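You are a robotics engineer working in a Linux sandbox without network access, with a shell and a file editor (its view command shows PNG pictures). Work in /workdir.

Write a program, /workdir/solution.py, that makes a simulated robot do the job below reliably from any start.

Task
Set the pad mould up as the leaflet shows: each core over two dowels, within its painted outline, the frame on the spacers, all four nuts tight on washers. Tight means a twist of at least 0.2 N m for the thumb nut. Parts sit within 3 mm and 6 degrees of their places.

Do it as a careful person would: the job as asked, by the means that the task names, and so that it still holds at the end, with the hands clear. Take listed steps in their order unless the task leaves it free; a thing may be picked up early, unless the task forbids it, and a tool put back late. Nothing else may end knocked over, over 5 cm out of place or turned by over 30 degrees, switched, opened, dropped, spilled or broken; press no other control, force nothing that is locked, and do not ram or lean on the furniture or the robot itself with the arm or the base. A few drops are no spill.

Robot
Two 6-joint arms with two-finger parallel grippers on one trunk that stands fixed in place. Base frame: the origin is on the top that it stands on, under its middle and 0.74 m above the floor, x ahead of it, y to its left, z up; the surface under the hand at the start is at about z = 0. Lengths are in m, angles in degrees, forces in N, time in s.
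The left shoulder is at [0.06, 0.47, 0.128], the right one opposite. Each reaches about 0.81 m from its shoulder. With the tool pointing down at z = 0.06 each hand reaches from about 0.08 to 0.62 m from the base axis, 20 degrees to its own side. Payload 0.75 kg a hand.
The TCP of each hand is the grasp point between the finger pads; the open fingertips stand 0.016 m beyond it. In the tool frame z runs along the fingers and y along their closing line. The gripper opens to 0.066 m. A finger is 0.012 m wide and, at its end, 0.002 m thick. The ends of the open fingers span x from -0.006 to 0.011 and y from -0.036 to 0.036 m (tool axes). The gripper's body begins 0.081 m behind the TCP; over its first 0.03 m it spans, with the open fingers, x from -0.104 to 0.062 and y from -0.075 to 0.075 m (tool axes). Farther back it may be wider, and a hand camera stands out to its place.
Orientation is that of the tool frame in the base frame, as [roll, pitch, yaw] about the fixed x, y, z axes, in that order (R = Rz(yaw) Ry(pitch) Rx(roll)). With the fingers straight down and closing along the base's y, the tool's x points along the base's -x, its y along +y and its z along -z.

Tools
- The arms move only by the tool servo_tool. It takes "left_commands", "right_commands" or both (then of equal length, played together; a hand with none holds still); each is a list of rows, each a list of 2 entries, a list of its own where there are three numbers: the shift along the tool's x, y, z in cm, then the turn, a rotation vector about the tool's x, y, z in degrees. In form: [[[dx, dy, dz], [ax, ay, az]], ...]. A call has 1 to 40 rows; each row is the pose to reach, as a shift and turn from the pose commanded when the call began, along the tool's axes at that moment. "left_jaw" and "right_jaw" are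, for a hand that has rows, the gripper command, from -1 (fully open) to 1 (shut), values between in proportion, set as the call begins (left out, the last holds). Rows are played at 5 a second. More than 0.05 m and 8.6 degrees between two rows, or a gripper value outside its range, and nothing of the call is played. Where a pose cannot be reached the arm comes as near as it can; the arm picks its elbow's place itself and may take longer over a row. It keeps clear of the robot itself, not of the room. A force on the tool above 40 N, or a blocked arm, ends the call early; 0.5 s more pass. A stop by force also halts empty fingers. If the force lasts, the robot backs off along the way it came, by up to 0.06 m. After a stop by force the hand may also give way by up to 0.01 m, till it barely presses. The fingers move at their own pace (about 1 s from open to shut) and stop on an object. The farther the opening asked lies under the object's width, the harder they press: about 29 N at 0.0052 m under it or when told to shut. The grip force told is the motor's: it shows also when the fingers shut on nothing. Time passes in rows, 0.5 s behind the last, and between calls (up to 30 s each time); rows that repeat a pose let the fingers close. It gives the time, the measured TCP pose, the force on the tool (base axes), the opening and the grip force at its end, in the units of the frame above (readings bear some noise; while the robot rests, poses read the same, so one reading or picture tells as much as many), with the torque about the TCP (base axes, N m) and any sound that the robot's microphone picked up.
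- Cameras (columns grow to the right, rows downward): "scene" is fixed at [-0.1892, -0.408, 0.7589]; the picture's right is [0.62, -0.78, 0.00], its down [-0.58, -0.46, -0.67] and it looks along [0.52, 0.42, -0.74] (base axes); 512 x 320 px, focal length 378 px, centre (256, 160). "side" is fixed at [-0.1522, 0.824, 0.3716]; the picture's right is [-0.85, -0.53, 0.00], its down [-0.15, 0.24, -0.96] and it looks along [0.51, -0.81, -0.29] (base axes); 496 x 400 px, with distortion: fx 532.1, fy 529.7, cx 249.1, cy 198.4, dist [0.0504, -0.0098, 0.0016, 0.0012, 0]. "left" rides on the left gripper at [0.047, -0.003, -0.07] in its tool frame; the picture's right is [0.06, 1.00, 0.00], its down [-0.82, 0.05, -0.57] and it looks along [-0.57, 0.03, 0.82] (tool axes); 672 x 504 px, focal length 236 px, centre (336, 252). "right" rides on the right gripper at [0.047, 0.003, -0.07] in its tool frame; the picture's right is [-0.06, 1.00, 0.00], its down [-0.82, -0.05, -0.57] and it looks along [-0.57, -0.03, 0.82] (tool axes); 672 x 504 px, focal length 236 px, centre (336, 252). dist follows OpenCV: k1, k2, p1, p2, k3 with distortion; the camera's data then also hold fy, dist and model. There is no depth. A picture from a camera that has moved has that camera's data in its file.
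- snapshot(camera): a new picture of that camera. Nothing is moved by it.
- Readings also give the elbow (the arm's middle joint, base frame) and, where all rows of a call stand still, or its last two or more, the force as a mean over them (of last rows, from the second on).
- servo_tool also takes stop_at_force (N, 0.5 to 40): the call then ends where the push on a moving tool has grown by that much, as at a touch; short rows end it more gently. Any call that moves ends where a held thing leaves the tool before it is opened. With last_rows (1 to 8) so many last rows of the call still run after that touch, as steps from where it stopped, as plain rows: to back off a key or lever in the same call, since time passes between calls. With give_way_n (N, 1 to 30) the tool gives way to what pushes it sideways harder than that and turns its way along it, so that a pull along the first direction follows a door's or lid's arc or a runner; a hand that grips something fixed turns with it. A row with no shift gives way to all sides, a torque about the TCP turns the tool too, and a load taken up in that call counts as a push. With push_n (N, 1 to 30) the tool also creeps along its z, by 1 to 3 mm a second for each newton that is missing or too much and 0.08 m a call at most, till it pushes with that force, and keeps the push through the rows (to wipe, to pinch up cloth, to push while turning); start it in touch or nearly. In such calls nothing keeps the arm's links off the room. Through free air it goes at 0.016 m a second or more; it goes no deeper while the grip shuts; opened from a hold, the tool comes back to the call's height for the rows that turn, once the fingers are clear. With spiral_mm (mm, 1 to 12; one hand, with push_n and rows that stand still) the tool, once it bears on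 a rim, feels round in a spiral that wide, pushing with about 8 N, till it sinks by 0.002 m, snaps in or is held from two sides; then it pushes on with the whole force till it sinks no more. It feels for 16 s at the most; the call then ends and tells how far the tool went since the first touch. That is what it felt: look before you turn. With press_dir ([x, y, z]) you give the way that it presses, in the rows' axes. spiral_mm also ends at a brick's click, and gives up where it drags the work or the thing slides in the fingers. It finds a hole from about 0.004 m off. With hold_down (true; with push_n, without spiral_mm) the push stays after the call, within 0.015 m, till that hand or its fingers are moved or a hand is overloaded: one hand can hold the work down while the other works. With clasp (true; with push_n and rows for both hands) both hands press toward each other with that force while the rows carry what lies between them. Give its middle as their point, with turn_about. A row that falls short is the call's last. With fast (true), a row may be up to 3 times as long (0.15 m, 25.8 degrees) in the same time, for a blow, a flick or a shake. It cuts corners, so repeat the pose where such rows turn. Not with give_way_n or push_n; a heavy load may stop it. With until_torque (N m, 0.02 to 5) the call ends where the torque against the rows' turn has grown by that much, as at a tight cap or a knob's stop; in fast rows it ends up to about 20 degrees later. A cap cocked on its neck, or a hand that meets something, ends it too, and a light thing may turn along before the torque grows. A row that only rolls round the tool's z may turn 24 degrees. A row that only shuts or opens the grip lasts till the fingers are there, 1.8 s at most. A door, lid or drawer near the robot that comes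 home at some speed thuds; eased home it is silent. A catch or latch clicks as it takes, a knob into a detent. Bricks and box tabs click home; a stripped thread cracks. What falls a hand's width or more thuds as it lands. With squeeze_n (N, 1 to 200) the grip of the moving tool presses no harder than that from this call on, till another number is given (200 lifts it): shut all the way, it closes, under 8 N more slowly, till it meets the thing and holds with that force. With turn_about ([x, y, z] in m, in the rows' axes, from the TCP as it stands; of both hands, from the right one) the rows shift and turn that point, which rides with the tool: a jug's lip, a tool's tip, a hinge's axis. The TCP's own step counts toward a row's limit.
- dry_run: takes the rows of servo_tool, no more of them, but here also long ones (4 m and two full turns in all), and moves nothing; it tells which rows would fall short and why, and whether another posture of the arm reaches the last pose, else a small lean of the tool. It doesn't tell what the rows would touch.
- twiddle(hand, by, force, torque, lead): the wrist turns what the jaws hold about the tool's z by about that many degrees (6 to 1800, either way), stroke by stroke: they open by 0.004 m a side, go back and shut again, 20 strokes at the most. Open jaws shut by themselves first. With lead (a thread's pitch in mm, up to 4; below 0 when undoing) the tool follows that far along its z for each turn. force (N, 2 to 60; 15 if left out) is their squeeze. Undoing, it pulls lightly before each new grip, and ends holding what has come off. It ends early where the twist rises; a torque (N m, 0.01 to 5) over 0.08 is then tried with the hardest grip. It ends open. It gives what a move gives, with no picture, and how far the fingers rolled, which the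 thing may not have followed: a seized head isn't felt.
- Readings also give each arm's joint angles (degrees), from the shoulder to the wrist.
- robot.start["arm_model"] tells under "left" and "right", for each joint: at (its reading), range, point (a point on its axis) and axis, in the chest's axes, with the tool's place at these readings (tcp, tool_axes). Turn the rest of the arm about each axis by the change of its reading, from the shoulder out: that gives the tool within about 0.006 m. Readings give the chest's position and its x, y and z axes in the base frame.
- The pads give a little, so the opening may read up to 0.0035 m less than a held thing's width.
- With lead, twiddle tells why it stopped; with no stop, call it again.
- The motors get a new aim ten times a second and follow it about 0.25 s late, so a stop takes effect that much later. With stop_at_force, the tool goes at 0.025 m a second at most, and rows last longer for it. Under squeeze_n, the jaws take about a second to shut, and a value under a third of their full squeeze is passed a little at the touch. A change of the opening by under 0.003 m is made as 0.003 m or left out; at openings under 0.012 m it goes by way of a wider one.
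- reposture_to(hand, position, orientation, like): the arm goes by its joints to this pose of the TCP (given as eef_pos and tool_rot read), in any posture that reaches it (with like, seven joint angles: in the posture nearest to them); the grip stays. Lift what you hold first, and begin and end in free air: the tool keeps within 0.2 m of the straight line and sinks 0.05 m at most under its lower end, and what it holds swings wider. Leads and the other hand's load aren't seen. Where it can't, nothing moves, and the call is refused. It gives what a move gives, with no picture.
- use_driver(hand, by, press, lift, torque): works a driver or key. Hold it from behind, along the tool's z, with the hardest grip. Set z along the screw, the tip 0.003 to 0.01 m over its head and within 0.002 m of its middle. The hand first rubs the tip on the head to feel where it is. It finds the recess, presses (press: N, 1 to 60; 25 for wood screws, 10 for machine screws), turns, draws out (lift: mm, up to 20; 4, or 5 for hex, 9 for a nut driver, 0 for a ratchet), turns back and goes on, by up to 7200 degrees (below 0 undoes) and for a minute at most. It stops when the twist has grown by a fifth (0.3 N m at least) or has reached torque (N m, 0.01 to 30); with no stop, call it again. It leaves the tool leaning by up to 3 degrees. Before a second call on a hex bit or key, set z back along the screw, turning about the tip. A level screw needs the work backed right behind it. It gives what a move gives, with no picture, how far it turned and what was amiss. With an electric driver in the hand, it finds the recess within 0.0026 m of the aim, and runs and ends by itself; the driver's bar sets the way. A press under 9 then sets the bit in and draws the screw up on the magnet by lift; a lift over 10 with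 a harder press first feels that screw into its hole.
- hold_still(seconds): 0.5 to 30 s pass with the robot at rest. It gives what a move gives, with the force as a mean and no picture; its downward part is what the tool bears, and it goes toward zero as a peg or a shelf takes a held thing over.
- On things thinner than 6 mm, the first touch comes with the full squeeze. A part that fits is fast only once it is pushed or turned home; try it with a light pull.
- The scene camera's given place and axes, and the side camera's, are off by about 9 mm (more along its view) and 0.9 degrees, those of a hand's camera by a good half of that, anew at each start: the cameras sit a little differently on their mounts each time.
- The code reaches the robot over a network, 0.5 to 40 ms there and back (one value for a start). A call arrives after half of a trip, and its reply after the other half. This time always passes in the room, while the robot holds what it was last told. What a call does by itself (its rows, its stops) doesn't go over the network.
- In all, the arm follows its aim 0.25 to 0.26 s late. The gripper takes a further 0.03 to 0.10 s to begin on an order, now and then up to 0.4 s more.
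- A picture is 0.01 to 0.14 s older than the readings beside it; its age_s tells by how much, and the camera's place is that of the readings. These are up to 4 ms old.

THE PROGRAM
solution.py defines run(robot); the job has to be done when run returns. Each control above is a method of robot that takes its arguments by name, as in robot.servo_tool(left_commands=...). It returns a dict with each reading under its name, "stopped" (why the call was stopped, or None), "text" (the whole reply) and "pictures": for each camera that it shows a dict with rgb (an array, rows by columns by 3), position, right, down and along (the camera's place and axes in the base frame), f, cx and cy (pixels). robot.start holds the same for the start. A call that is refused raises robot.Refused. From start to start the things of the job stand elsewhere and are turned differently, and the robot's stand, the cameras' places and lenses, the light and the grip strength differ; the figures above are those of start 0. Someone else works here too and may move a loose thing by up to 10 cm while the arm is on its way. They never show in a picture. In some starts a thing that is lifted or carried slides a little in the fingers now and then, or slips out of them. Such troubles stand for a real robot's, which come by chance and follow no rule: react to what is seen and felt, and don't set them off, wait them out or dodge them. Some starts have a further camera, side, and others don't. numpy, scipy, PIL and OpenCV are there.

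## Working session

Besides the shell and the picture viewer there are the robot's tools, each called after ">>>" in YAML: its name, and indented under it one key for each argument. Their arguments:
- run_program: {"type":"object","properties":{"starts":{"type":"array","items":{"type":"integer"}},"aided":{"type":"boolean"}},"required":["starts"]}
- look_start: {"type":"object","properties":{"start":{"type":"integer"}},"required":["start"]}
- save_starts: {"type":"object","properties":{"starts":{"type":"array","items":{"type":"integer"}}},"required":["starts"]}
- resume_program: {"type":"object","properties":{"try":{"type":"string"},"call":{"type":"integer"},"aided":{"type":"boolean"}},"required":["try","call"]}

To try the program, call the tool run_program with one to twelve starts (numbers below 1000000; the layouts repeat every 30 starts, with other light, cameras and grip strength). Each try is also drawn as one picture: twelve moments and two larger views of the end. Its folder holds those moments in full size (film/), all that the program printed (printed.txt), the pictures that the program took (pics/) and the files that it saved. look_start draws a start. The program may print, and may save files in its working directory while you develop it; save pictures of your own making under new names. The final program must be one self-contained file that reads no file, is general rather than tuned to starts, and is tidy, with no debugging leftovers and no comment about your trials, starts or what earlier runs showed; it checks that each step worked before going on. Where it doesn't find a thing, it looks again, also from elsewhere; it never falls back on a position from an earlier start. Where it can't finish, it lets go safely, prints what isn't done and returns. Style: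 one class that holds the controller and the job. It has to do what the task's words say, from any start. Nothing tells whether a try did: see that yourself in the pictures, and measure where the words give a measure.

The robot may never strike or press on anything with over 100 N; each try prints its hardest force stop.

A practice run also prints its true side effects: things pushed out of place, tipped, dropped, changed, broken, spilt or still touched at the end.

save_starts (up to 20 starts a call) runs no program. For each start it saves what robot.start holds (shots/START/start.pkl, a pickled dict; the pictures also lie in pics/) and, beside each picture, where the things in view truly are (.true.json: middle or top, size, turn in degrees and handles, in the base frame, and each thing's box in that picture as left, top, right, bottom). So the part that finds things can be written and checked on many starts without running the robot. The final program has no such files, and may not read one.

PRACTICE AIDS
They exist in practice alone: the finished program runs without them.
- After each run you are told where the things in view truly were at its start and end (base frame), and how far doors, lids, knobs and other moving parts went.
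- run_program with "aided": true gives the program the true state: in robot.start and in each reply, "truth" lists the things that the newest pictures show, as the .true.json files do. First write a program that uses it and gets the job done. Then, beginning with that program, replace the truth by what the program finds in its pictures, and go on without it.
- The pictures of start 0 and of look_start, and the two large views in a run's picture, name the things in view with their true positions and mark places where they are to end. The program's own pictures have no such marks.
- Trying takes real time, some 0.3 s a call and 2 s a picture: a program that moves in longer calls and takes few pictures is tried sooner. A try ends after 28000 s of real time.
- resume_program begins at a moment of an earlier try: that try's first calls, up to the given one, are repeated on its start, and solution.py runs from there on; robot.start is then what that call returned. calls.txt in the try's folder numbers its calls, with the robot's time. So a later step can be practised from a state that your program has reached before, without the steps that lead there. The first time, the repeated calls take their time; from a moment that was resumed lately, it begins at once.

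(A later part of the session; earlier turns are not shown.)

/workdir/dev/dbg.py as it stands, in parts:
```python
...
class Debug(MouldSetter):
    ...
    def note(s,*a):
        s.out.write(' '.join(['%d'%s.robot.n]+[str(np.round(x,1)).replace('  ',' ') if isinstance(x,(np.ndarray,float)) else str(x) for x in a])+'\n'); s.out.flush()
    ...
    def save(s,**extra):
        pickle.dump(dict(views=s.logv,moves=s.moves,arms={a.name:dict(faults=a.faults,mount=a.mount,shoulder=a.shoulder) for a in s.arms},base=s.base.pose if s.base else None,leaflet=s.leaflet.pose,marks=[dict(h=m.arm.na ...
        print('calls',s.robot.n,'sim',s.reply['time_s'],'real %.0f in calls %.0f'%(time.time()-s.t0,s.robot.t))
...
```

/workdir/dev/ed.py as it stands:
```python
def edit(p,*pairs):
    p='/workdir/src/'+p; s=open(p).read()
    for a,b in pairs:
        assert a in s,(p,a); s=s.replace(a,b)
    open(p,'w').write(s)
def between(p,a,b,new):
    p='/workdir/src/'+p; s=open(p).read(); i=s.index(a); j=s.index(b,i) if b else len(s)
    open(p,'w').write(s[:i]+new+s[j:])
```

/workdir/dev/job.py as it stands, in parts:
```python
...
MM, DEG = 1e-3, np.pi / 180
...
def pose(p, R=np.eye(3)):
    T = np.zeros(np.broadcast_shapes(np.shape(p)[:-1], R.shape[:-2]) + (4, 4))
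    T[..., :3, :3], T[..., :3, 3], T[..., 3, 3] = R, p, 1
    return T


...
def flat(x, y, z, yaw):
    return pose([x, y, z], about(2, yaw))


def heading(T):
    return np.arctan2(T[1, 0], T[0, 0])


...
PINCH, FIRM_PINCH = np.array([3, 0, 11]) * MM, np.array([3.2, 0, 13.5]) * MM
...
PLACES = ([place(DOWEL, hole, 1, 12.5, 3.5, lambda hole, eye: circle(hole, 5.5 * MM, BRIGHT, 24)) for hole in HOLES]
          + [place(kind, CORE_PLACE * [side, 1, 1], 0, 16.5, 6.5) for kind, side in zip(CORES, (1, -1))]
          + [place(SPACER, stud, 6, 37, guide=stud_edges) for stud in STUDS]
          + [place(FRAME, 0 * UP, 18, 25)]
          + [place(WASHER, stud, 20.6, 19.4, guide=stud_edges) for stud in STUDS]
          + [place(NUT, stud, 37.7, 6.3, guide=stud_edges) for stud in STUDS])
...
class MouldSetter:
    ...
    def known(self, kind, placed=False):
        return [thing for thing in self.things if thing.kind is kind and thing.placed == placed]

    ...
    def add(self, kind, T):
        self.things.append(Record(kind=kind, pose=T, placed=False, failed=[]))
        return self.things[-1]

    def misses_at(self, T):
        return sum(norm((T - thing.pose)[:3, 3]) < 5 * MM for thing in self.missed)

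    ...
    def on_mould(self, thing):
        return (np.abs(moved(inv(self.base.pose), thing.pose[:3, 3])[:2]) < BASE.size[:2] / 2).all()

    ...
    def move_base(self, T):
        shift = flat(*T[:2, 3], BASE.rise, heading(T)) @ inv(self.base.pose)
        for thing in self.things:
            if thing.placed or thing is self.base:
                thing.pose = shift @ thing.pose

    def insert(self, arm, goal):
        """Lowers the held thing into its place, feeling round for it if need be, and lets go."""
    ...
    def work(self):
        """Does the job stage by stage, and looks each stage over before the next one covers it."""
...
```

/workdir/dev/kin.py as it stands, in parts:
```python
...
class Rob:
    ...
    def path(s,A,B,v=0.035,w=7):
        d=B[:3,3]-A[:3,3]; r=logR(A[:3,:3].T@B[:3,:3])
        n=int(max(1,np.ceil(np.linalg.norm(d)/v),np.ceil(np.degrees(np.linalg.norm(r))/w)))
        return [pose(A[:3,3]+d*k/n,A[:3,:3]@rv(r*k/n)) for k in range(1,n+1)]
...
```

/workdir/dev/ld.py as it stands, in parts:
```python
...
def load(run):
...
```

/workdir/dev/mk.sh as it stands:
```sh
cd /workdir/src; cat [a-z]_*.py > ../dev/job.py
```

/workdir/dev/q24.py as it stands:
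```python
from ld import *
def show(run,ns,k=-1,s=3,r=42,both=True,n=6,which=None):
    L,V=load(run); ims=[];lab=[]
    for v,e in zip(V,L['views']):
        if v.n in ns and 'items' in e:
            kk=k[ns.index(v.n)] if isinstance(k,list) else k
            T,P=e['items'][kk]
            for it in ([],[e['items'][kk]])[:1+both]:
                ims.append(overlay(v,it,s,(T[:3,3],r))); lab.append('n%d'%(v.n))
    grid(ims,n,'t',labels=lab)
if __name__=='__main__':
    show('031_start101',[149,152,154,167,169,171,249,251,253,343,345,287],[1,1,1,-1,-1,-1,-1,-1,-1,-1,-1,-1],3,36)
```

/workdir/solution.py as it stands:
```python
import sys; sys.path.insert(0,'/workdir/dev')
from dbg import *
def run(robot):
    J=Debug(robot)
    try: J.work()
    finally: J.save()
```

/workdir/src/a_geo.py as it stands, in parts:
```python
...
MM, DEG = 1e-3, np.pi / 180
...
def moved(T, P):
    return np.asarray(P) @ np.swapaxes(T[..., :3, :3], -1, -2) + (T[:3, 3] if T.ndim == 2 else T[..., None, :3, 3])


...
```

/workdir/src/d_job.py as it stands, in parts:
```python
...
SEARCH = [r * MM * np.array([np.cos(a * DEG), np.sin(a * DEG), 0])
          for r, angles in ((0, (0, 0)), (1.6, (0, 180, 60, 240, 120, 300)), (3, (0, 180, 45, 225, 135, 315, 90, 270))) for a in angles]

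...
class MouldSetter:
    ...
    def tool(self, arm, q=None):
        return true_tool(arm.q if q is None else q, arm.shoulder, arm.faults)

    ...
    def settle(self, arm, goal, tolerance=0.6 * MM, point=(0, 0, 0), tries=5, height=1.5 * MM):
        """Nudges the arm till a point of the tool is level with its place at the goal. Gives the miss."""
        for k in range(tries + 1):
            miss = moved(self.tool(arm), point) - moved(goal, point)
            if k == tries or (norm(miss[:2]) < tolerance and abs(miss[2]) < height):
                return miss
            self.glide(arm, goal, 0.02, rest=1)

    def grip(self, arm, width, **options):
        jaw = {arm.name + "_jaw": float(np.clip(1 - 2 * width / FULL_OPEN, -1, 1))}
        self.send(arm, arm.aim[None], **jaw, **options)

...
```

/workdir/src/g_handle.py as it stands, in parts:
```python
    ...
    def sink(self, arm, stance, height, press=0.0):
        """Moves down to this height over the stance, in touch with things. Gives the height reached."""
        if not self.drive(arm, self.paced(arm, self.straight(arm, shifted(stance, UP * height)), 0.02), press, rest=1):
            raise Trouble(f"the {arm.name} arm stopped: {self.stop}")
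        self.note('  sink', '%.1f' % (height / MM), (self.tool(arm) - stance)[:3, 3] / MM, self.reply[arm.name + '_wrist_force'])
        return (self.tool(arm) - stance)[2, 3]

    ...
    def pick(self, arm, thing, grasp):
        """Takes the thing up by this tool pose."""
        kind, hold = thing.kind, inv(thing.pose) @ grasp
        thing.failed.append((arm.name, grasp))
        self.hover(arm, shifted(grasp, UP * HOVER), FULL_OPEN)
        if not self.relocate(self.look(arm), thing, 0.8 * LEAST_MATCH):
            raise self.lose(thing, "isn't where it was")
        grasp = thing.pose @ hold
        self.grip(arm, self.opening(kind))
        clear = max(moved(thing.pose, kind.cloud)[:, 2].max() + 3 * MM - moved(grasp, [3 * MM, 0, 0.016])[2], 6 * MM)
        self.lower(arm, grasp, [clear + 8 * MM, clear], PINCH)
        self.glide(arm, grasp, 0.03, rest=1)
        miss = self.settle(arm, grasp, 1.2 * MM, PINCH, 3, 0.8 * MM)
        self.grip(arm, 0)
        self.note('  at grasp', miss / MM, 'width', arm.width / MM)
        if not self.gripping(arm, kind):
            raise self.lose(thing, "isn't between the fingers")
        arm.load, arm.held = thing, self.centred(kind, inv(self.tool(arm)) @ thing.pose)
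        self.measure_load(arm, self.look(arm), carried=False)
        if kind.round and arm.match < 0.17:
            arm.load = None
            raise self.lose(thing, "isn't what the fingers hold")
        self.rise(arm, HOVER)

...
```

```bash
cd /workdir/runs && for r in 031_start108 032_start117 032_start119 032_start124 032_start126; do grep -B3 -A5 -E "TROUBLE.*held thing" $r/notes.txt | grep -E "PICK|at grasp|in hand|FOUND|TROUBLE" | cut -c1-75 | tr -s ' ' | tr '\n' '|'; echo; done; echo; grep -B4 -A5 -E "TROUBLE.*(fingers)" 032_start119/notes.txt 032_start121/notes.txt -h | cut -c1-100 | grep -vE "LOOKED|mould|guide"
```

```text
488 at grasp [ 0.3 0. -0. ] width 11.7|489 in hand 0.78 [ 0.1 -0. 0. -0. 0.1 -0.2] w 11.7|491 TROUBLE the left arm stopped: stopped in row 7 (left hand): the held th|510 PICK clamp frame left [417.7 399.5 14. ] tilt 0 |517 at grasp [-0. 0.3 0.1] width 11.7|518 in hand 0.77 [-0. -0. 0. 0.1 0.1 0.1] w 11.7|696 at grasp [-0.2 0.1 0.5] width 24.2|697 in hand 0.91 [-0.2 -0. 0.2 0. -0.2 -0. ] w 24.2|699 TROUBLE the left arm stopped: stopped in row 7 (left hand): the held th|719 FOUND thumb nut 0.68 [ 241.1 -164.4 15. ] lean 0|719 PICK thumb nut left [ 241.1 -164.4 15. ] tilt 25 |728 at grasp [-0.5 0.8 -0.7] width 24.2|
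1079 at grasp [-0.2 0.3 0.4] width 24.4|1080 in hand 0.86 [-0.2 -0. 0.1 0. -0.3 -0. ] w 24.4|1082 TROUBLE the right arm stopped: stopped in row 7 (right hand): the held|1101 FOUND thumb nut 0.47 [ 492.9 -209.1 13. ] lean 90|1103 PICK thumb nut right [ 98.7 -211.8 7. ] tilt 15 [250. -30. 7.]|
928 at grasp [ 0.4 -0.3 0.5] width 24.4|929 in hand 0.86 [ 0.2 -0. -0.1 -0. 0.1 0. ] w 24.4|931 TROUBLE the right arm stopped: stopped in row 7 (right hand): the held |950 FOUND thumb nut 0.68 [ 272.7 -254.2 15. ] lean 0|950 PICK thumb nut right [ 272.7 -254.2 15. ] tilt 5 |959 at grasp [-0.3 0.1 0. ] width 24.4|
471 at grasp [-0.1 -0.4 -0.4] width 11.6|472 in hand 0.76 [-0. 0. 0.2 -0.1 0.1 -0. ] w 11.6|475 TROUBLE the left arm stopped: stopped in row 5 (left hand): the held th|494 PICK clamp frame left [368.7 378.3 14. ] tilt 0 |504 at grasp [ 0.6 -0.1 0.4] width 11.6|505 in hand 0.74 [ 0. -0. 0.1 -0.1 0.1 0.2] w 11.6|988 at grasp [-0. -0.2 0.7] width 24.1|989 in hand 0.72 [ 0.7 -0. -0.2 -0. 0.2 0. ] w 24.1|992 TROUBLE the right arm stopped: stopped in row 5 (right hand): the held |1011 FOUND thumb nut 0.58 [ 221.3 -196.3 15. ] lean 0|1011 PICK thumb nut right [ 221.3 -196.3 15. ] tilt 0 |1024 at grasp [ 0. 0.4 -0.1] width 24.3|
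346 at grasp [ 0.4 -0.2 -0.3] width 15.2|347 in hand 0.53 [-0.1 0. -0.2 0. 1.5 0. ] w 15.2|349 TROUBLE the left arm stopped: stopped in row 6 (left hand): the held th|369 FOUND spacer 0.68 [401.8 -87.5 14. ] lean 0|369 PICK spacer left [401.8 -87.5 14. ] tilt 20 |386 at grasp [-0.4 0.7 2.2] width 15.2|

212 PICK dowel right [505.2 -93.7  5. ] tilt 40 [310.  0.  33.5]
214   relocate dowel 0.43 0.57 [-1.4 0.8 0.1]
220   at grasp [-0.4 0.1 -0.7] width 8.3
221   in hand 0.12 [ 0.1 0. -0.  0. -0.7 0. ] w 8.3
221 TROUBLE the dowel isn't what the fingers hold
242 FOUND dowel 0.44 [503.8 -90.9  5. ] lean 90
244   relocate dowel 0.62 0.80 [ 0.5 -1.1 -0. ]
244 PICK dowel right [504.3 -92.  5. ] tilt 40 [310.  0.  33.5]
246   relocate dowel 0.43 0.55 [-0.4 0.3 0. ]
258   at grasp [ 0.  0.7 -0.2] width 8.3
259   in hand 0.10 [ 0.4 0. -0.  0. -1.  0. ] w 8.3
259 TROUBLE the dowel isn't what the fingers hold
280 FOUND dowel 0.34 [503.9 -90.7  5. ] lean 90
282   relocate dowel 0.65 0.75 [ 2.6 -0.7 0. ]
282 PICK dowel right [506.5 -91.4  5. ] tilt 45 
284   relocate dowel 0.59 0.69 [-3.6 0.4 0. ]
--
659   sink -1.0 [-0.8 -1.3 -1.3] [-0.2, -0.7, 5.5]
661 PICK washer left [249.2 -41.4  3. ] tilt 0 
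664   relocate washer 0.60 0.81 [ 0.8 1.8 -0.1]
675   at grasp [ 0. -0.1 1. ] width 0.0
675 TROUBLE the washer isn't between the fingers
697 FOUND washer 0.74 [261.8 -50.6  3. ] lean 0
697 PICK washer left [261.8 -50.6  3. ] tilt 0 
701   relocate washer 0.62 0.75 [ 0.2 1.2 -0. ]
712   at grasp [ 0.7 -0.2 2.2] width 0.0
712 TROUBLE the washer isn't between the fingers
734 FOUND washer 0.55 [261.9 -50.6  3. ] lean 0
734 PICK washer left [261.9 -50.6  3. ] tilt 0 
738   relocate washer 0.63 0.77 [ 0.2 1.6 -0.1]
745   at grasp [-0.8 0.8 0.2] width 20.3
```

```bash
cd /workdir/runs && n=$(grep "doesn't go" 032_start132/notes.txt | cut -d' ' -f1); awk -v n=$n '$1>=n-115 && $1<=n+25' 032_start132/notes.txt | cut -c1-70 | tr -s ' ' | sed -n '/PICK/,$p' | head -58 | paste - - ; grep -B6 -A8 "washer sticks" 032_start132/notes.txt | cut -c1-80
```

```text
722 PICK thumb nut left [261.6 -94.3 15. ] tilt 10 	724 relocate thumb nut 0.54 0.66 [-3.4 -1.2 0.1]
733 at grasp [-0.6 0.4 -0.7] width 24.3	734 in hand 0.68 [-0.5 -0. -0.2 -0. -0.7 0. ] w 24.3
737 in hand 0.75 [ 0.3 -0. -0.2 -0. -0.4 0. ] w 24.3	737 mould 125 0.98 [ 0.1 -2.3 -0.2]
737 guide 11 0.55 [ 0.4 0.3 -0. ]	750 over [0. 0. 0.] [ 0.4 -0.4 -0.1]
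751 sink 2.3 [-0.8 0.3 5.2] [1.1, -1.8, 12.2]	757 over [0. 0. 0.] [-0.2 -0.8 0.6]
758 sink 2.3 [-0.4 -0.7 5.3] [2.1, -2.0, 12.1]	762 over [1.6 0. 0. ] [ 0.2 0.3 -0.2]
763 sink 2.3 [-0.5 0.3 5.4] [-0.2, 0.6, 10.6]	766 over [-1.6 0. 0. ] [ 0.3 -0.4 1.4]
767 sink 2.3 [-0.2 -0.9 5.4] [-0.1, 1.6, 12.3]	773 over [0.8 1.4 0. ] [-0.3 -0.8 0.1]
774 sink 2.3 [-0.7 -0.2 5.4] [-1.3, 1.1, 10.5]	775 over [-0.8 -1.4 0. ] [-0.3 0.2 -1.4]
776 sink 2.3 [-1.1 0.3 5.3] [2.5, -2.8, 12.2]	782 over [-0.8 1.4 0. ] [-0.7 -0.6 0.2]
783 sink 2.3 [-1.5 -0.1 5.2] [0.2, 0.3, 12.7]	784 over [ 0.8 -1.4 0. ] [-0.3 -0.2 -0.2]
785 sink 2.3 [-0.6 0.3 5.2] [2.1, -1.4, 12.8]	791 over [3. 0. 0.] [-0.5 -0.6 0. ]
792 sink 2.3 [-0.7 -0.5 5.3] [1.2, -2.4, 11.7]	796 over [-3. 0. 0.] [ 0.5 -0.1 0.4]
797 sink 2.3 [0.1 0.1 4.9] [-1.1, 2.2, 10.4]	798 over [2.1 2.1 0. ] [ 0.1 0.3 -1.1]
799 sink 2.3 [-0.6 0.1 5.2] [-1.3, 4.7, 11.1]	805 over [-2.1 -2.1 0. ] [0.3 0.2 0.3]
806 sink 2.3 [-0.1 0.7 4.8] [1.3, -2.3, 14.2]	809 over [-2.1 2.1 0. ] [ 0.3 0.4 -0.4]
810 sink 2.3 [-1.3 0.8 4.8] [0.0, 2.4, 10.1]	811 over [ 2.1 -2.1 0. ] [ 0.3 -0. -0.7]
812 sink 2.3 [-1.2 0.9 5.1] [-0.4, 1.5, 11.6]	814 over [0. 3. 0.] [0.2 0.5 0.5]
815 sink 2.3 [-1.4 -0.4 4.6] [3.2, -1.4, 13.0]	818 over [-0. -3. 0.] [-0.4 0.1 0.2]
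819 sink 2.3 [-1.5 1.2 4.8] [-3.0, 3.2, 8.6]	819 TROUBLE the thumb nut doesn't go into its place
822 in hand 0.62 [-0.5 -0. -0.2 -0. -1.1 0. ] w 24.3	822 mould 112 0.99 [ 0.1 0.2 -0.3]
822 guide 6 0.30 [ 0.1 -0.1 -0. ]	826 over [0. 0. 0.] [-0.4 -0.1 0.8]
827 sink 2.3 [-1.2 -0.3 5. ] [2.4, -1.1, 11.8]	828 over [0. 0. 0.] [-0. 0.2 -0.9]
829 sink 2.3 [0.8 1.6 0.6] [0.3, -1.7, 3.6]	833 mould 104 0.99 [-0.1 -0.1 -0.5]
833 guide 9 0.45 [ 0.3 0.4 -0. ]	833 seated thumb nut 0.73 [-0.2 -0.6 1.2 0.1 -0. -0. ]
833 TIGHTEN left tilt 0 sweep 270	835 mould 121 0.97 [ 0.7 -0.1 -0.5]
835 guide 4 0.20 [0.3 0.4 0. ]	841 stroke [ 0.2 -1. 0.8] [-0.2 -0. ] h 7.3 turned 270 0.1 w 23.7 F
624   mould 87 0.96 [-0.8 1.  0.3]
624   guide 15 0.75 [0.3 0.8 0. ]
631   over [0. 0. 0.] [ 0.3 -0.1 -0.7]
632   sink 15.4 [ 1.  0.5 16.5] [6.7, 13.8, 9.5]
633   sink 3.0 [-0.1 0.3 16.2] [-10.4, -20.0, 9.7]
634   sink 3.0 [ 0.3 0.3 15.3] [0.0, 1.9, 17.4]
634 TROUBLE the washer sticks on its way down
637   slide? 0.83 0.09 0.78 [-0.1 -0. -0. -0. -0. -0. ] [-3.5 -0.  2.8 -0. 31.1 
637   in hand 0.78 [-3.5 -0.  2.8 -0. 31.1 0. ] w 20.3
639   in hand 0.72 [ 0.  0. -0. -0. -0.3 0. ] w 20.3
639   mould 63 0.81 [-0.6 -0.6 -1.7]
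639   guide 15 0.68 [ 0.5 0.1 -0. ]
648   over [0. 0. 0.] [-0.1 0.7 1.3]
649   sink 15.4 [-0.4 0.7 22.8] [-1.6, -0.1, 10.9]
655   over [0. 0. 0.] [-0.8 0.2 0.6]
```

```bash
cd /workdir/dev && awk '$1>=284 && $1<=300' ../runs/032_start119/notes.txt | cut -c1-80 | head -5; python3 -c "
from q24 import *
L,V=load('032_start119'); n=[v.n for v in V if 284<v.n<300][0]
show('032_start119',[214,221,259,n],[1,0,0,0],3,45,True,4)"
```

```text
284   relocate dowel 0.59 0.69 [-3.6 0.4 0. ]
292   at grasp [0.5 1. 1.6] width 8.6
293   in hand 0.20 [-0.9 0.  0.1 0.  1.3 0. ] w 8.6
296   in hand 0.66 [-0.3 0.  0.  0. -0.2 0. ] w 8.6
296   mould 222 0.98 [-0.4 -0.1 0.2]
```

View /workdir/v/t.png

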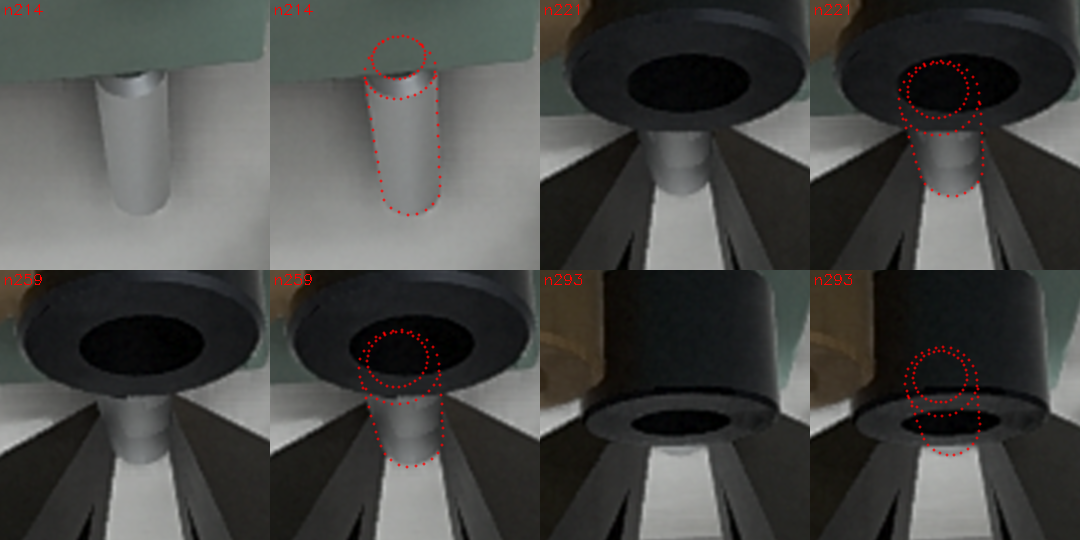

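```bash
cd /workdir/dev && cat > e1.py <<'E'
from ed import *
edit('g_handle.py',('''        miss = self.settle(arm, grasp, 1.2 * MM, PINCH, 3, 0.8 * MM)
        self.grip(arm, 0)
        self.note('  at grasp', miss / MM, 'width', arm.width / MM)
''','''        if self.settle(arm, grasp, 1.2 * MM, PINCH, 3, 0.8 * MM)[2] > 0.8 * MM:
            self.sink(arm, grasp, 0, 1.2)
        self.grip(arm, 0)
        self.note('  at grasp', (moved(self.tool(arm), PINCH) - moved(grasp, PINCH)) / MM, 'width', arm.width / MM)
'''),
('''        if kind.round and arm.match < 0.17:
''','''        # A stud must never be pulled. Elsewhere, a thing that has been found here twice is only hidden from the camera.
        if kind.round and arm.match < 0.17 and (self.on_mould(thing) or not self.misses_at(thing.pose)):
'''))
edit('d_job.py',("(1.6, (0, 180","(1.3, (0, 180"),("(3, (0, 180, 45","(2.5, (0, 180, 45"))
E
python3 e1.py; sh mk.sh; sed -n 60,200p ../src/a_geo.py; cat ../src/b_vis.py
```

```text
def twist(T):
    """Shift and rotation vector of a pose."""
    return np.concatenate([T[..., :3, 3], Rotation.from_matrix(T[..., :3, :3]).as_rotvec()], -1)


def moved(T, P):
    return np.asarray(P) @ np.swapaxes(T[..., :3, :3], -1, -2) + (T[:3, 3] if T.ndim == 2 else T[..., None, :3, 3])


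def shifted(T, shift):
    return pose(T[..., :3, 3] + shift, T[..., :3, :3])


def flat(x, y, z, yaw):
    return pose([x, y, z], about(2, yaw))


def heading(T):
    return np.arctan2(T[1, 0], T[0, 0])


def levelled(T):
    """The pose of a round thing, turned about its axis so that its y axis is level."""
    return pose(T[:3, 3], about(2, np.arctan2(T[1, 2], T[0, 2])) @ about(1, np.arccos(np.clip(T[2, 2], -1, 1))))


def pointing(yaw, tilt):
    """Tool axes with level jaws; at yaw 0 the camera is on the -x side, and tilt raises it."""
    return about(2, yaw) @ about(1, tilt + np.pi)


# ---------------------------------------------------------------------------------- the robot

UPPER_ARM, FOREARM, HAND = np.array([0.0596, 0, 0.3]), 0.3, 0.1997
JOINT_LOW = np.array([-75.8, -32, 26, -125, 16, -168]) * DEG
JOINT_HIGH = np.array([75.8, 68, 150, 125, 120, 168]) * DEG
JOINT_PLAY = np.array([0.25, 0.68, 0.4, 0.09, 0.09, 0.3]) * DEG
JOINT_STIFFNESS = np.array([43, 265, 227, 10.4, 37, 10.4])
# Spread of the faults in the readings: joint zeros, sag, tool place, shoulder place.
FAULT_SPREAD = np.r_[[3 * DEG] * 6, [0.05] * 3, [0.7 * MM] * 3, [0.4 * DEG] * 3, [2 * MM] * 3]
FULL_OPEN = 66 * MM
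CAMERA_MOUNT = {"left": step(np.r_[0.0473, -0.0028, -0.0700, np.array([-28.05, -26.45, 83.65]) * DEG]),
                "right": step(np.r_[0.0473, 0.0028, -0.0705, np.array([-26.85, -28.54, 90.21]) * DEG])}


def arm_points(q, shoulder):
    """Elbow, wrist and tool pose at joint angles q."""
    R = about(2, q[..., 0])
    elbow = shoulder + R @ about(1, q[..., 1]) @ UPPER_ARM
    R = R @ about(1, q[..., 1] + q[..., 2])
    wrist = elbow + FOREARM * R[..., 2]
    R = R @ about(2, q[..., 3]) @ about(1, q[..., 4]) @ about(2, q[..., 5])
    return elbow, wrist, pose(wrist + HAND * R[..., 2], R)


def forward(q, shoulder):
    return arm_points(q, shoulder)[2]


def backward(T, shoulder):
    w = T[..., :3, 3] - HAND * T[..., :3, 2] - shoulder
    upper, kink = norm(UPPER_ARM), np.arctan2(UPPER_ARM[0], UPPER_ARM[2])
    bend = np.arccos(np.clip(((w ** 2).sum(-1) - upper ** 2 - FOREARM ** 2) / (2 * upper * FOREARM), -1, 1))
    waist = np.arctan2(w[..., 1], w[..., 0])
    lean = (np.arctan2(np.hypot(w[..., 0], w[..., 1]), w[..., 2])
            - np.arctan2(FOREARM * np.sin(bend), upper + FOREARM * np.cos(bend)))
    W = np.swapaxes(about(2, waist) @ about(1, lean + bend), -1, -2) @ T[..., :3, :3]
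    return np.stack([waist, lean - kink, bend + kink, np.arctan2(W[..., 1, 2], W[..., 0, 2]),
                     np.arccos(np.clip(W[..., 2, 2], -1, 1)), np.arctan2(W[..., 2, 1], -W[..., 2, 0])], -1)


def joint_faults(q, faults):
    """True joint angles less their readings: zero errors, and sag under the arm's weight."""
    fore = FOREARM * np.sin(q[..., 1] + q[..., 2])
    hand = HAND * np.sin(q[..., 1] + q[..., 2] + q[..., 4])
    none = 0 * fore
    levers = [none, faults[6] * (FOREARM * np.sin(q[..., 1]) + fore), faults[7] * fore, none, faults[8] * hand, none]
    return faults[:6] + np.stack(levers, -1)


def true_tool(q, shoulder, faults):
    return forward(q + joint_faults(q, faults), shoulder + faults[15:]) @ step(faults[9:15])


def joints_for(T, shoulder, faults):
    q = backward(T @ inv(step(faults[9:15])), shoulder + faults[15:])
    return q - joint_faults(q - joint_faults(q, faults), faults)


def lag_terms(q, sense):
    """What each joint's lag is made of: a fixed part, its friction's play, and what its weight adds."""
    lever = 0.306 * np.sin(q[..., 1] + 0.2) + 0.21 * np.sin(q[..., 1] + q[..., 2]) + 0.04 * np.sin(q[..., 1] + q[..., 2] + q[..., 4])
    load = (lever[..., None] - 0.4) * [0, 1, 0, 0, 0, 0]
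    return np.stack([np.ones_like(q), sense * (1 + 1.67 * load), load], -1)


def least_lean(waist):
    """How far the upper arm may lean back without reaching far past the side of its own foot."""
    room = (0.105 - 0.025 * np.cos(waist)) / (np.abs(np.sin(waist)) + 1e-6) - 0.02
    return np.maximum(-np.arcsin(np.minimum(room / UPPER_ARM[2], 1)), JOINT_LOW[1])


def within_reach(q, margin=0.0):
    return ((q > JOINT_LOW + margin) & (q < JOINT_HIGH - margin)).all(-1) & (q[..., 1] > least_lean(q[..., 0]) + margin)


def limited(q):
    """The nearest allowed joint angles, with the tool's direction and height kept as far as may be."""
    q = q + np.maximum(JOINT_LOW[2] - q[..., 2:3], 0) * [0, -0.5, 1, 0, -0.5, 0]
    q = q + np.maximum(least_lean(q[..., :1]) - q[..., 1:2], 0) * [0, 1, -1, 0, 0, 0]
    return np.clip(q, JOINT_LOW, JOINT_HIGH)


def hand_spheres(width):
    """The hand as spheres (x, y, z, radius) in the tool's axes."""
    spheres = []
    for z in (15, 12, 9, 5, 0, -6, -12, -19, -27, -36, -46, -58):
        back, front = -1 + 0.365 * (z - 16), np.interp(-z, [-16, 18, 45], [8, 15, 33])
        inner, outer = 0.1 * (16 - z), np.interp(-z, [-16, 18, 35, 50], [2, 16, 24, 28])
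        r = (outer - inner) / 2
        for x in np.linspace(back + r, front - r, 3):
            spheres += [(x, side * (width / MM / 2 + inner + r), z, r) for side in (-1, 1)]
    spheres += [(x, y, -92, 18) for x in (-17, 18) for y in np.linspace(-60, 60, 7)]
    spheres += [(51, 0, -75, 14), (-55, 0, -122, 24)] + [(-88, y, -122, 27) for y in (-8, 8)]
    spheres += [(0, 0, z, 38) for z in (-130, -165, -200)]
    return np.array(spheres) * MM


def distance_to(block, P):
    """Signed distance from points to a box or an upright cylinder."""
    over = np.abs(moved(inv(block.pose), P))
    if block.round:
        over = np.stack([np.hypot(over[..., 0], over[..., 1]), over[..., 2]], -1) - block.half[1:]
    else:
        over = over - block.half
    return norm(np.maximum(over, 0), axis=-1) + np.minimum(over.max(-1), 0)


# ---------------------------------------------------------------------------------- pictures

GAMMA = 2.2
LINEAR = (np.arange(256, dtype=np.float32) / 255) ** GAMMA
BRIGHT, ANY = np.ones(3) / 3, np.zeros(3)
# A change of hue counts for more than one of brightness, which shadows also cause.
CONTRAST = (3.1 * np.eye(3) - 2.2 / 3) / 3 ** 0.5


def project(view, P):
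    """Pixels and depths of points of the base frame."""
    P = moved(inv(view.camera), P)
    return P[..., :2] / np.maximum(P[..., 2:], 1e-3) * view.f + view.centre, P[..., 2]


def on_plane(view, pixels, z):
    rays = (np.asarray(pixels, float) - view.centre) / view.f @ view.camera[:3, :2].T + view.camera[:3, 2]
    return view.camera[:3, 3] + rays * ((z - view.camera[2, 3]) / np.minimum(rays[..., 2:], -1e-3))


def sample(image, pixels):
    return cv2.remap(image, pixels.astype(np.float32), None, cv2.INTER_LINEAR, borderMode=cv2.BORDER_REPLICATE)


def in_sight(view, pixels, depth):
    u, v = np.moveaxis(np.clip(pixels, 0, np.array(view.free.shape[::-1]) - 1).astype(int), -1, 0)
    return view.free[v, u] & (depth > 0.02)


def outline(points, change=ANY, paint=0.0, closed=True):
    """Edge points as rows: place, tangent, the colour's change towards the outside, half width.

    The inside lies to the left of the tangent. A half width makes it a bright painted line.
    """
    tangents = np.roll(points, -1, 0) - np.roll(points, 1, 0) if closed else np.gradient(points, axis=0)
    return np.c_[points, unit(tangents), np.tile(np.r_[change, paint], (len(points), 1))]


def reposed(edges, T):
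    return np.c_[moved(T, edges[:, :3]), edges[:, 3:6] @ T[:3, :3].T, edges[:, 6:]]


def line(a, b, change=ANY, spacing=4 * MM):
    n = max(2, int(norm(np.subtract(b, a)) / spacing))
    return outline(np.linspace(a, b, 2 * n + 1)[1::2], change, closed=False)


def circle(centre, radius, change=ANY, n=16):
    a = np.arange(n) * 2 * np.pi / n
    return outline(centre + radius * np.c_[np.cos(a), np.sin(a), 0 * a], change)


def rectangle(size, z, change=ANY, spacing=5 * MM):
    corners = np.array([(-1, -1), (1, -1), (1, 1), (-1, 1)]) * np.array(size[:2]) / 2
    return np.vstack([line([*corners[i - 1], z], [*corners[i], z], change, spacing) for i in range(4)])


def find_edges(view, T, edges, reach):
    """Looks across each edge point of a shape at pose T, up to reach pixels, for that edge."""
    pixels, depth = project(view, moved(T, edges[:, :3]))
    keep = in_sight(view, pixels, depth)
    edges, pixels = edges[keep], pixels[keep]
    if not len(edges):
        return Record(points=edges[:, :3], normals=pixels, pixels=pixels, strength=depth[keep], total=0)
    along = unit(project(view, moved(T, edges[:, :3] + 1e-4 * edges[:, 3:6]))[0] - pixels)
    normals = along[:, ::-1] * [-1, 1]
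    offsets = np.arange(-reach - 2.5, reach + 2.6, 0.5)

    corner = np.maximum(pixels.min(0) - 25, 0).astype(int)
    light = cv2.LUT(view.rgb[corner[1]:int(pixels[:, 1].max()) + 25, corner[0]:int(pixels[:, 0].max()) + 25], LINEAR)

    def slope(shift):
        at = pixels[:, None] - corner + (offsets + shift)[..., None] * normals[:, None]
        profile = sum(sample(light, at + k * along[:, None]) for k in (-1, 0, 1)) / 3
        profile = cv2.GaussianBlur(profile, (7, 1), 1.2)
        rise = profile[:, 6:-2] - profile[:, 2:-6]
        signed = (rise * edges[:, None, 6:9]).sum(2)
        return np.where(edges[:, 6:9].any(1)[:, None], signed, norm(rise @ CONTRAST, axis=2)), profile

    score, profile = slope(0)
    if edges[:, 9].any():
        beside = project(view, moved(T, edges[:, :3] + np.cross(edges[:, 3:6], UP) * edges[:, 9:]))[0]
        half = np.maximum(np.abs(((beside - pixels) * normals).sum(1)), 1)[:, None]
        before, after = slope(-half)[0], -slope(half)[0]
        score = np.where(edges[:, 9:] > 0, (before + after) / 2 - 0.1 * np.abs(before - after), score)
    offsets, rows = offsets[4:-4], np.arange(len(edges))
    seen = score * 255 / GAMMA * (profile[:, 4:-4].mean(2) + 0.004) ** (1 / GAMMA - 1)
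    near = np.sqrt(np.maximum(seen, 0)) * np.exp(-0.5 * (offsets / (reach + 0.5)) ** 2)
    peaks = (score[:, 1:-1] >= score[:, :-2]) & (score[:, 1:-1] >= score[:, 2:])
    i = np.argmax(near[:, 1:-1] * peaks, 1) + 1
    a, b, c = score[rows, i - 1], score[rows, i], score[rows, i + 1]
    offset = offsets[i] + 0.25 * (a - c) / np.minimum(a - 2 * b + c, -1e-9)
    ok = peaks[rows, i - 1] & (seen[rows, i] > 3.5)
    return Record(points=edges[ok, :3], normals=normals[ok], pixels=(pixels + offset[:, None] * normals)[ok],
                  strength=seen[rows, i][ok], total=len(edges))


def fit(views, shape, start, spread, reaches=(6, 3, 2), pivot=None):
    """The pose near start at which the shape's edges lie best on those in the views.

    shape gives its edges as seen from a place in its own axes; spread tells how far the pose may
    be off along and about these axes, or those of the pivot. share is the part of the edges in
    sight that were matched.
    """
    if pivot is not None:
        local = inv(pivot) @ start
        found = fit(views, lambda eye: reposed(shape(moved(inv(local), eye)), local), pivot, spread, reaches)
        found.pose = found.pose @ local
        return found
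    T, prior = start, np.diag(1 / np.maximum(spread, 1e-6) ** 2)
    for reach in reaches:
        found = [find_edges(view, T, shape((inv(T) @ view.camera)[:3, 3]), reach) for view in views]
        strength = np.concatenate([edges.strength for edges in found])
        for k in range(4):
            misses, slopes = [], []
            for view, edges in zip(views, found):
                M = inv(view.camera) @ T
                P = moved(M, edges.points)
                ray = P[:, :2] / P[:, 2:]
                misses.append(((edges.pixels - view.centre - view.f * ray) * edges.normals).sum(1))
                push = np.c_[edges.normals, -(edges.normals * ray).sum(1)] * view.f / P[:, 2:] @ M[:3, :3]
                slopes.append(np.c_[push, np.cross(edges.points, push)])
            miss, J = np.concatenate(misses), np.vstack(slopes)
            weight = np.minimum(strength / 12, 1) / (1 + (miss / max(0.7, reach * 0.6 ** (k + 1))) ** 2) ** 2
            information = J.T @ (J * weight[:, None])
            pull = J.T @ (weight * miss) - prior @ twist(inv(start) @ T)
            T = T @ step(np.linalg.solve(information + prior, pull))
    total = sum(edges.total for edges in found)
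    good = np.abs(miss) < 0.7
    return Record(pose=T, information=information, count=good.sum(), share=good.sum() / max(total, 1), total=total,
                  score=(np.minimum(strength / 12, 1) * np.exp(-(miss / 0.7) ** 2)).sum() / max(total, 1))


class EdgeMap:
    """The level edges on which several views agree, height by height, over a region of the table."""

    def __init__(self, views, region, margin, size, blur):
        self.views, self.size, self.blur, self.rim, self.levels = views, size, blur, int(margin / size) + 2, {}
        x, y = (np.arange(low - self.rim * size, high + self.rim * size, size) for low, high in (region[:2], region[2:]))
        self.grid = np.dstack([*np.meshgrid(x, y), np.zeros((len(y), len(x)))])
        self.places = self.grid[self.rim:-self.rim, self.rim:-self.rim]

    def from_above(self, view, z):
        """What the view shows at each point of the grid at height z, and whether it shows that point well."""
        pixels, depth = project(view, self.grid + UP * z)
        steep = norm(self.grid[..., :2] - view.camera[:2, 3], axis=2) < 1.6 * (view.camera[2, 3] - z)
        image = sample(cv2.GaussianBlur(view.rgb, (0, 0), 0.5 * self.size / MM), pixels).astype(np.float32)
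        return image, in_sight(view, pixels, depth) & steep

    def streaks(self, z, count, allowed=1):
        """Poses of lying pins at height z, best first, each with how much its bright streak stands out."""
        total, weight = 0, 0.3
        for view in self.views:
            image, seen = self.from_above(view, z)
            shade, seen = np.log(image.mean(2) + 20), seen.astype(np.float32)
            around = cv2.GaussianBlur(shade * seen, (0, 0), 12) / (cv2.GaussianBlur(seen, (0, 0), 12) + 1e-6)
            total, weight = total + (shade - around) * seen, weight + seen
        yaws, cells, scores = np.arange(0, 180, 10) * DEG, (self.places - self.grid[0, 0])[..., :2] / self.size, []
        for yaw in yaws:
            axes = about(2, yaw)[:2, :2]
            kernel = np.exp(-(((np.mgrid[-7:8, -7:8].T @ axes) / [5, 1.5]) ** 4).sum(2))
            shade = cv2.filter2D(total / weight, -1, kernel / kernel.sum())
            steps = [sample(shade, cells + axes @ [a, 0]) - sample(shade, cells + axes @ beside)
                     for a in (-6, 6) for beside in ([a, 5], [a, -5], [3 * a, 0])]
            scores.append(0.8 * np.min(steps, 0) + 0.2 * np.minimum(steps, 2 * np.min(steps, 0)).mean(0))
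        score, found = (np.max(scores, 0) * allowed).astype(np.float32), []
        for _ in range(count):
            _, best, _, (u, v) = cv2.minMaxLoc(score)
            yaw = yaws[np.argmax([one[v, u] for one in scores])]
            found.append((best, pose(self.places[v, u] + UP * z, about(2, yaw) @ about(1, np.pi / 2))))
            cv2.circle(score, (u, v), 12, 0, -1)
        return found

    def level(self, z):
        """Complex numbers: their size is an edge's strength, their angle twice its direction."""
        if z not in self.levels:
            total, count = 0, 0.7
            for view in self.views:
                image, seen = self.from_above(view, z)
                slope = cv2.Sobel(image, -1, 0, 1) - 1j * cv2.Sobel(image, -1, 1, 0)
                field = (slope ** 2).mean(2) + 1e-6
                total = total + field / np.abs(field) * np.clip(np.abs(field) ** 0.5 / 32 - 0.25, 0, 1) * seen
                count = count + seen
            field = total / count
            self.levels[z] = [cv2.GaussianBlur(part.astype(np.float32), (0, 0), self.blur) for part in (field.real, field.imag)]
        return self.levels[z]

    def match(self, edges, T):
        """How well a shape at pose T matches, on the whole and on its worst side, when shifted to each place."""
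        points, tangents = moved(T, edges[:, :3]), edges[:, 3:6] @ T[:3, :3].T
        ways = (tangents[:, 0] + 1j * tangents[:, 1]) * np.exp(-1j * np.arctan2(-T[0, 1], T[1, 1]))
        sides = np.round(np.angle(ways) / (np.pi / 2)).astype(int) % 4
        rows, columns = self.places.shape[:2]
        totals = np.zeros((4, rows, columns), np.float32)
        for point, way, side in zip(points, (tangents[:, 0] + 1j * tangents[:, 1]) ** 2, sides):
            u, v = np.round(point[:2] / self.size).astype(int) + self.rim
            for field, weight in zip(self.level(round(point[2] / (3 * MM)) * 3 * MM), (way.real, way.imag)):
                totals[side] += field[v:v + rows, u:u + columns] * float(weight)
        return totals.sum(0) / len(edges) + np.min([total / max((sides == k).sum(), 1) for k, total in enumerate(totals)], 0)

    def search(self, shape, poses, count, apart, allowed=lambda T: 1):
        """The likeliest places for a shape that lies as one of the poses does, best first."""
        found = []
        for T in poses:
            edges = shape(moved(inv(T), UP * 10))
            score = self.match(edges[::max(1, len(edges) // 60)], T) * allowed(T)
            for _ in range(count // 2):
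                _, best, _, (u, v) = cv2.minMaxLoc(score)
                found.append((best, shifted(T, self.places[v, u])))
                score = cv2.circle(score, (u, v), int(apart / self.size), 0, -1)
        corners, chosen = edges[::max(1, len(edges) // 8), :3], []
        for best, T in sorted(found, key=lambda item: -item[0]):
            if len(chosen) < count and best > 0 and all(
                    norm(moved(T, corners) - moved(other, corners), axis=1).max() > apart for other in chosen):
                chosen.append(T)
        return chosen


def finger_edges(width):
    """The straight edges of both fingers that the hand's camera sees against the background."""
    lines = np.array([[(8.89, 2.18, 13.28), (14.46, 14.53, -14.6)], [(2, 0, 14.81), (6, 0, 14.79)],
                      [(-24.16, 6.31, -48.02), (-1.97, 0.08, 12.7)]]) * MM + [0, width / 2, 0]
    return np.vstack([line(*(ends * [1, side, 1])[::-side], BRIGHT, 1.4 * MM) for side in (-1, 1) for ends in lines])


def unhidden(view, mount, width):
    """The pixels that the fingers leave free."""
    shape = np.array([(-35, 9, -75), (-0.8, -0.3, 16), (8.3, -0.3, 16), (15.1, 16, -18), (16, 60, -38),
                      (14, 90, -50), (-35, 90, -100)]) * MM + [0, width / 2, 0]
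    hidden = np.zeros(view.rgb.shape[:2], np.uint8)
    for side in (-1, 1):
        pixels = project(view, moved(view.camera @ inv(mount), shape * [1, side, 1]))[0]
        cv2.fillPoly(hidden, [np.clip(pixels, -9000, 9000).astype(np.int32)], 1)
    hidden[[0, -1]] = hidden[:, [0, -1]] = 1
    return cv2.dilate(hidden, np.ones((7, 7), np.uint8)) == 0


def without(view, things):
    """The view with what these things hide left out."""
    def covered(points, convex=False):
        pixels = np.clip(project(view, moved(thing.pose, points))[0], -9000, 9000).astype(np.int32)
        return cv2.fillPoly(np.zeros(view.free.shape, np.uint8), [cv2.convexHull(pixels) if convex else pixels], 1)

    free = view.free
    for thing in things:
        hidden = covered(thing.kind.cloud, True)
        for window in thing.kind.windows:
            hidden &= ~(covered(window) & covered(window - UP * thing.kind.rise))
        free = free & (cv2.dilate(hidden, np.ones((3, 3), np.uint8)) == 0)
    return Record(**{**vars(view), "free": free})


def silhouette(cloud, eye, change=ANY, n=48):
    """The edge points of a convex body, given by points on its surface, as seen from the eye."""
    ahead = unit(cloud.mean(0) - eye)
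    right = unit(np.cross(ahead, np.eye(3)[np.argmin(np.abs(ahead))]))
    seen = (cloud - eye) @ np.c_[right, np.cross(ahead, right), ahead]
    seen = seen[:, :2] / seen[:, 2:]
    hull = cv2.convexHull(seen.astype(np.float32), clockwise=True, returnPoints=False)[:, 0]
    hull = np.r_[hull, hull[0]]
    length = np.r_[0, np.cumsum(norm(np.diff(seen[hull], axis=0), axis=1))]
    at = (np.arange(n) + 0.5) / n * length[-1]
    points, before, after = (np.stack([np.interp(at + d, length, c, period=length[-1]) for c in cloud[hull].T], 1)
                             for d in np.array([0, -0.3, 0.3]) * length[-1] / n)
    return np.c_[points, unit(after - before), np.tile(np.r_[change, 0], (n, 1))]
```

```bash
cd /workdir && cat > dev/fault.py <<'E'
import sys; sys.path.insert(0,'/workdir/dev')
from dbg import *
class Done(Exception): pass
class Fault(Debug):
    def install(s,goal):
        i=PLACES.index(goal); seen=s.__dict__.setdefault('seen_',set())
        if i not in seen:
            seen.add(i); rng=np.random.default_rng(int(abs(s.base.pose[0,3])*1e6)+i)
            def jolt(T,r,a):
                w=rng.uniform(0,6.28); return flat(T[0,3]+r*np.cos(w),T[1,3]+r*np.sin(w),T[2,3],heading(T)+a*DEG*rng.choice([-1,1]))
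            if i in (1,7,12): s.move_base(jolt(s.base.pose,{1:.07,7:.012,12:.04}[i],{1:12,7:2,12:6}[i])); print('JOLT base',i); s.note('JOLT base')
            if i in (4,5,10):
                t=s.known(goal.kind)[0]; t.pose=jolt(t.pose,{4:.07,5:.02,10:.06}[i],{4:10,5:20,10:15}[i]); print('JOLT',goal.kind.name); s.note('JOLT')
            if i==13: raise Done
        super().install(goal)
    def state(s,*a): pass
def run(robot):
    J=Fault(robot)
    try: J.work()
    except Done: print('done')
    finally: J.save()
E
cp dev/fault.py solution.py
```

```text
(no output)
```

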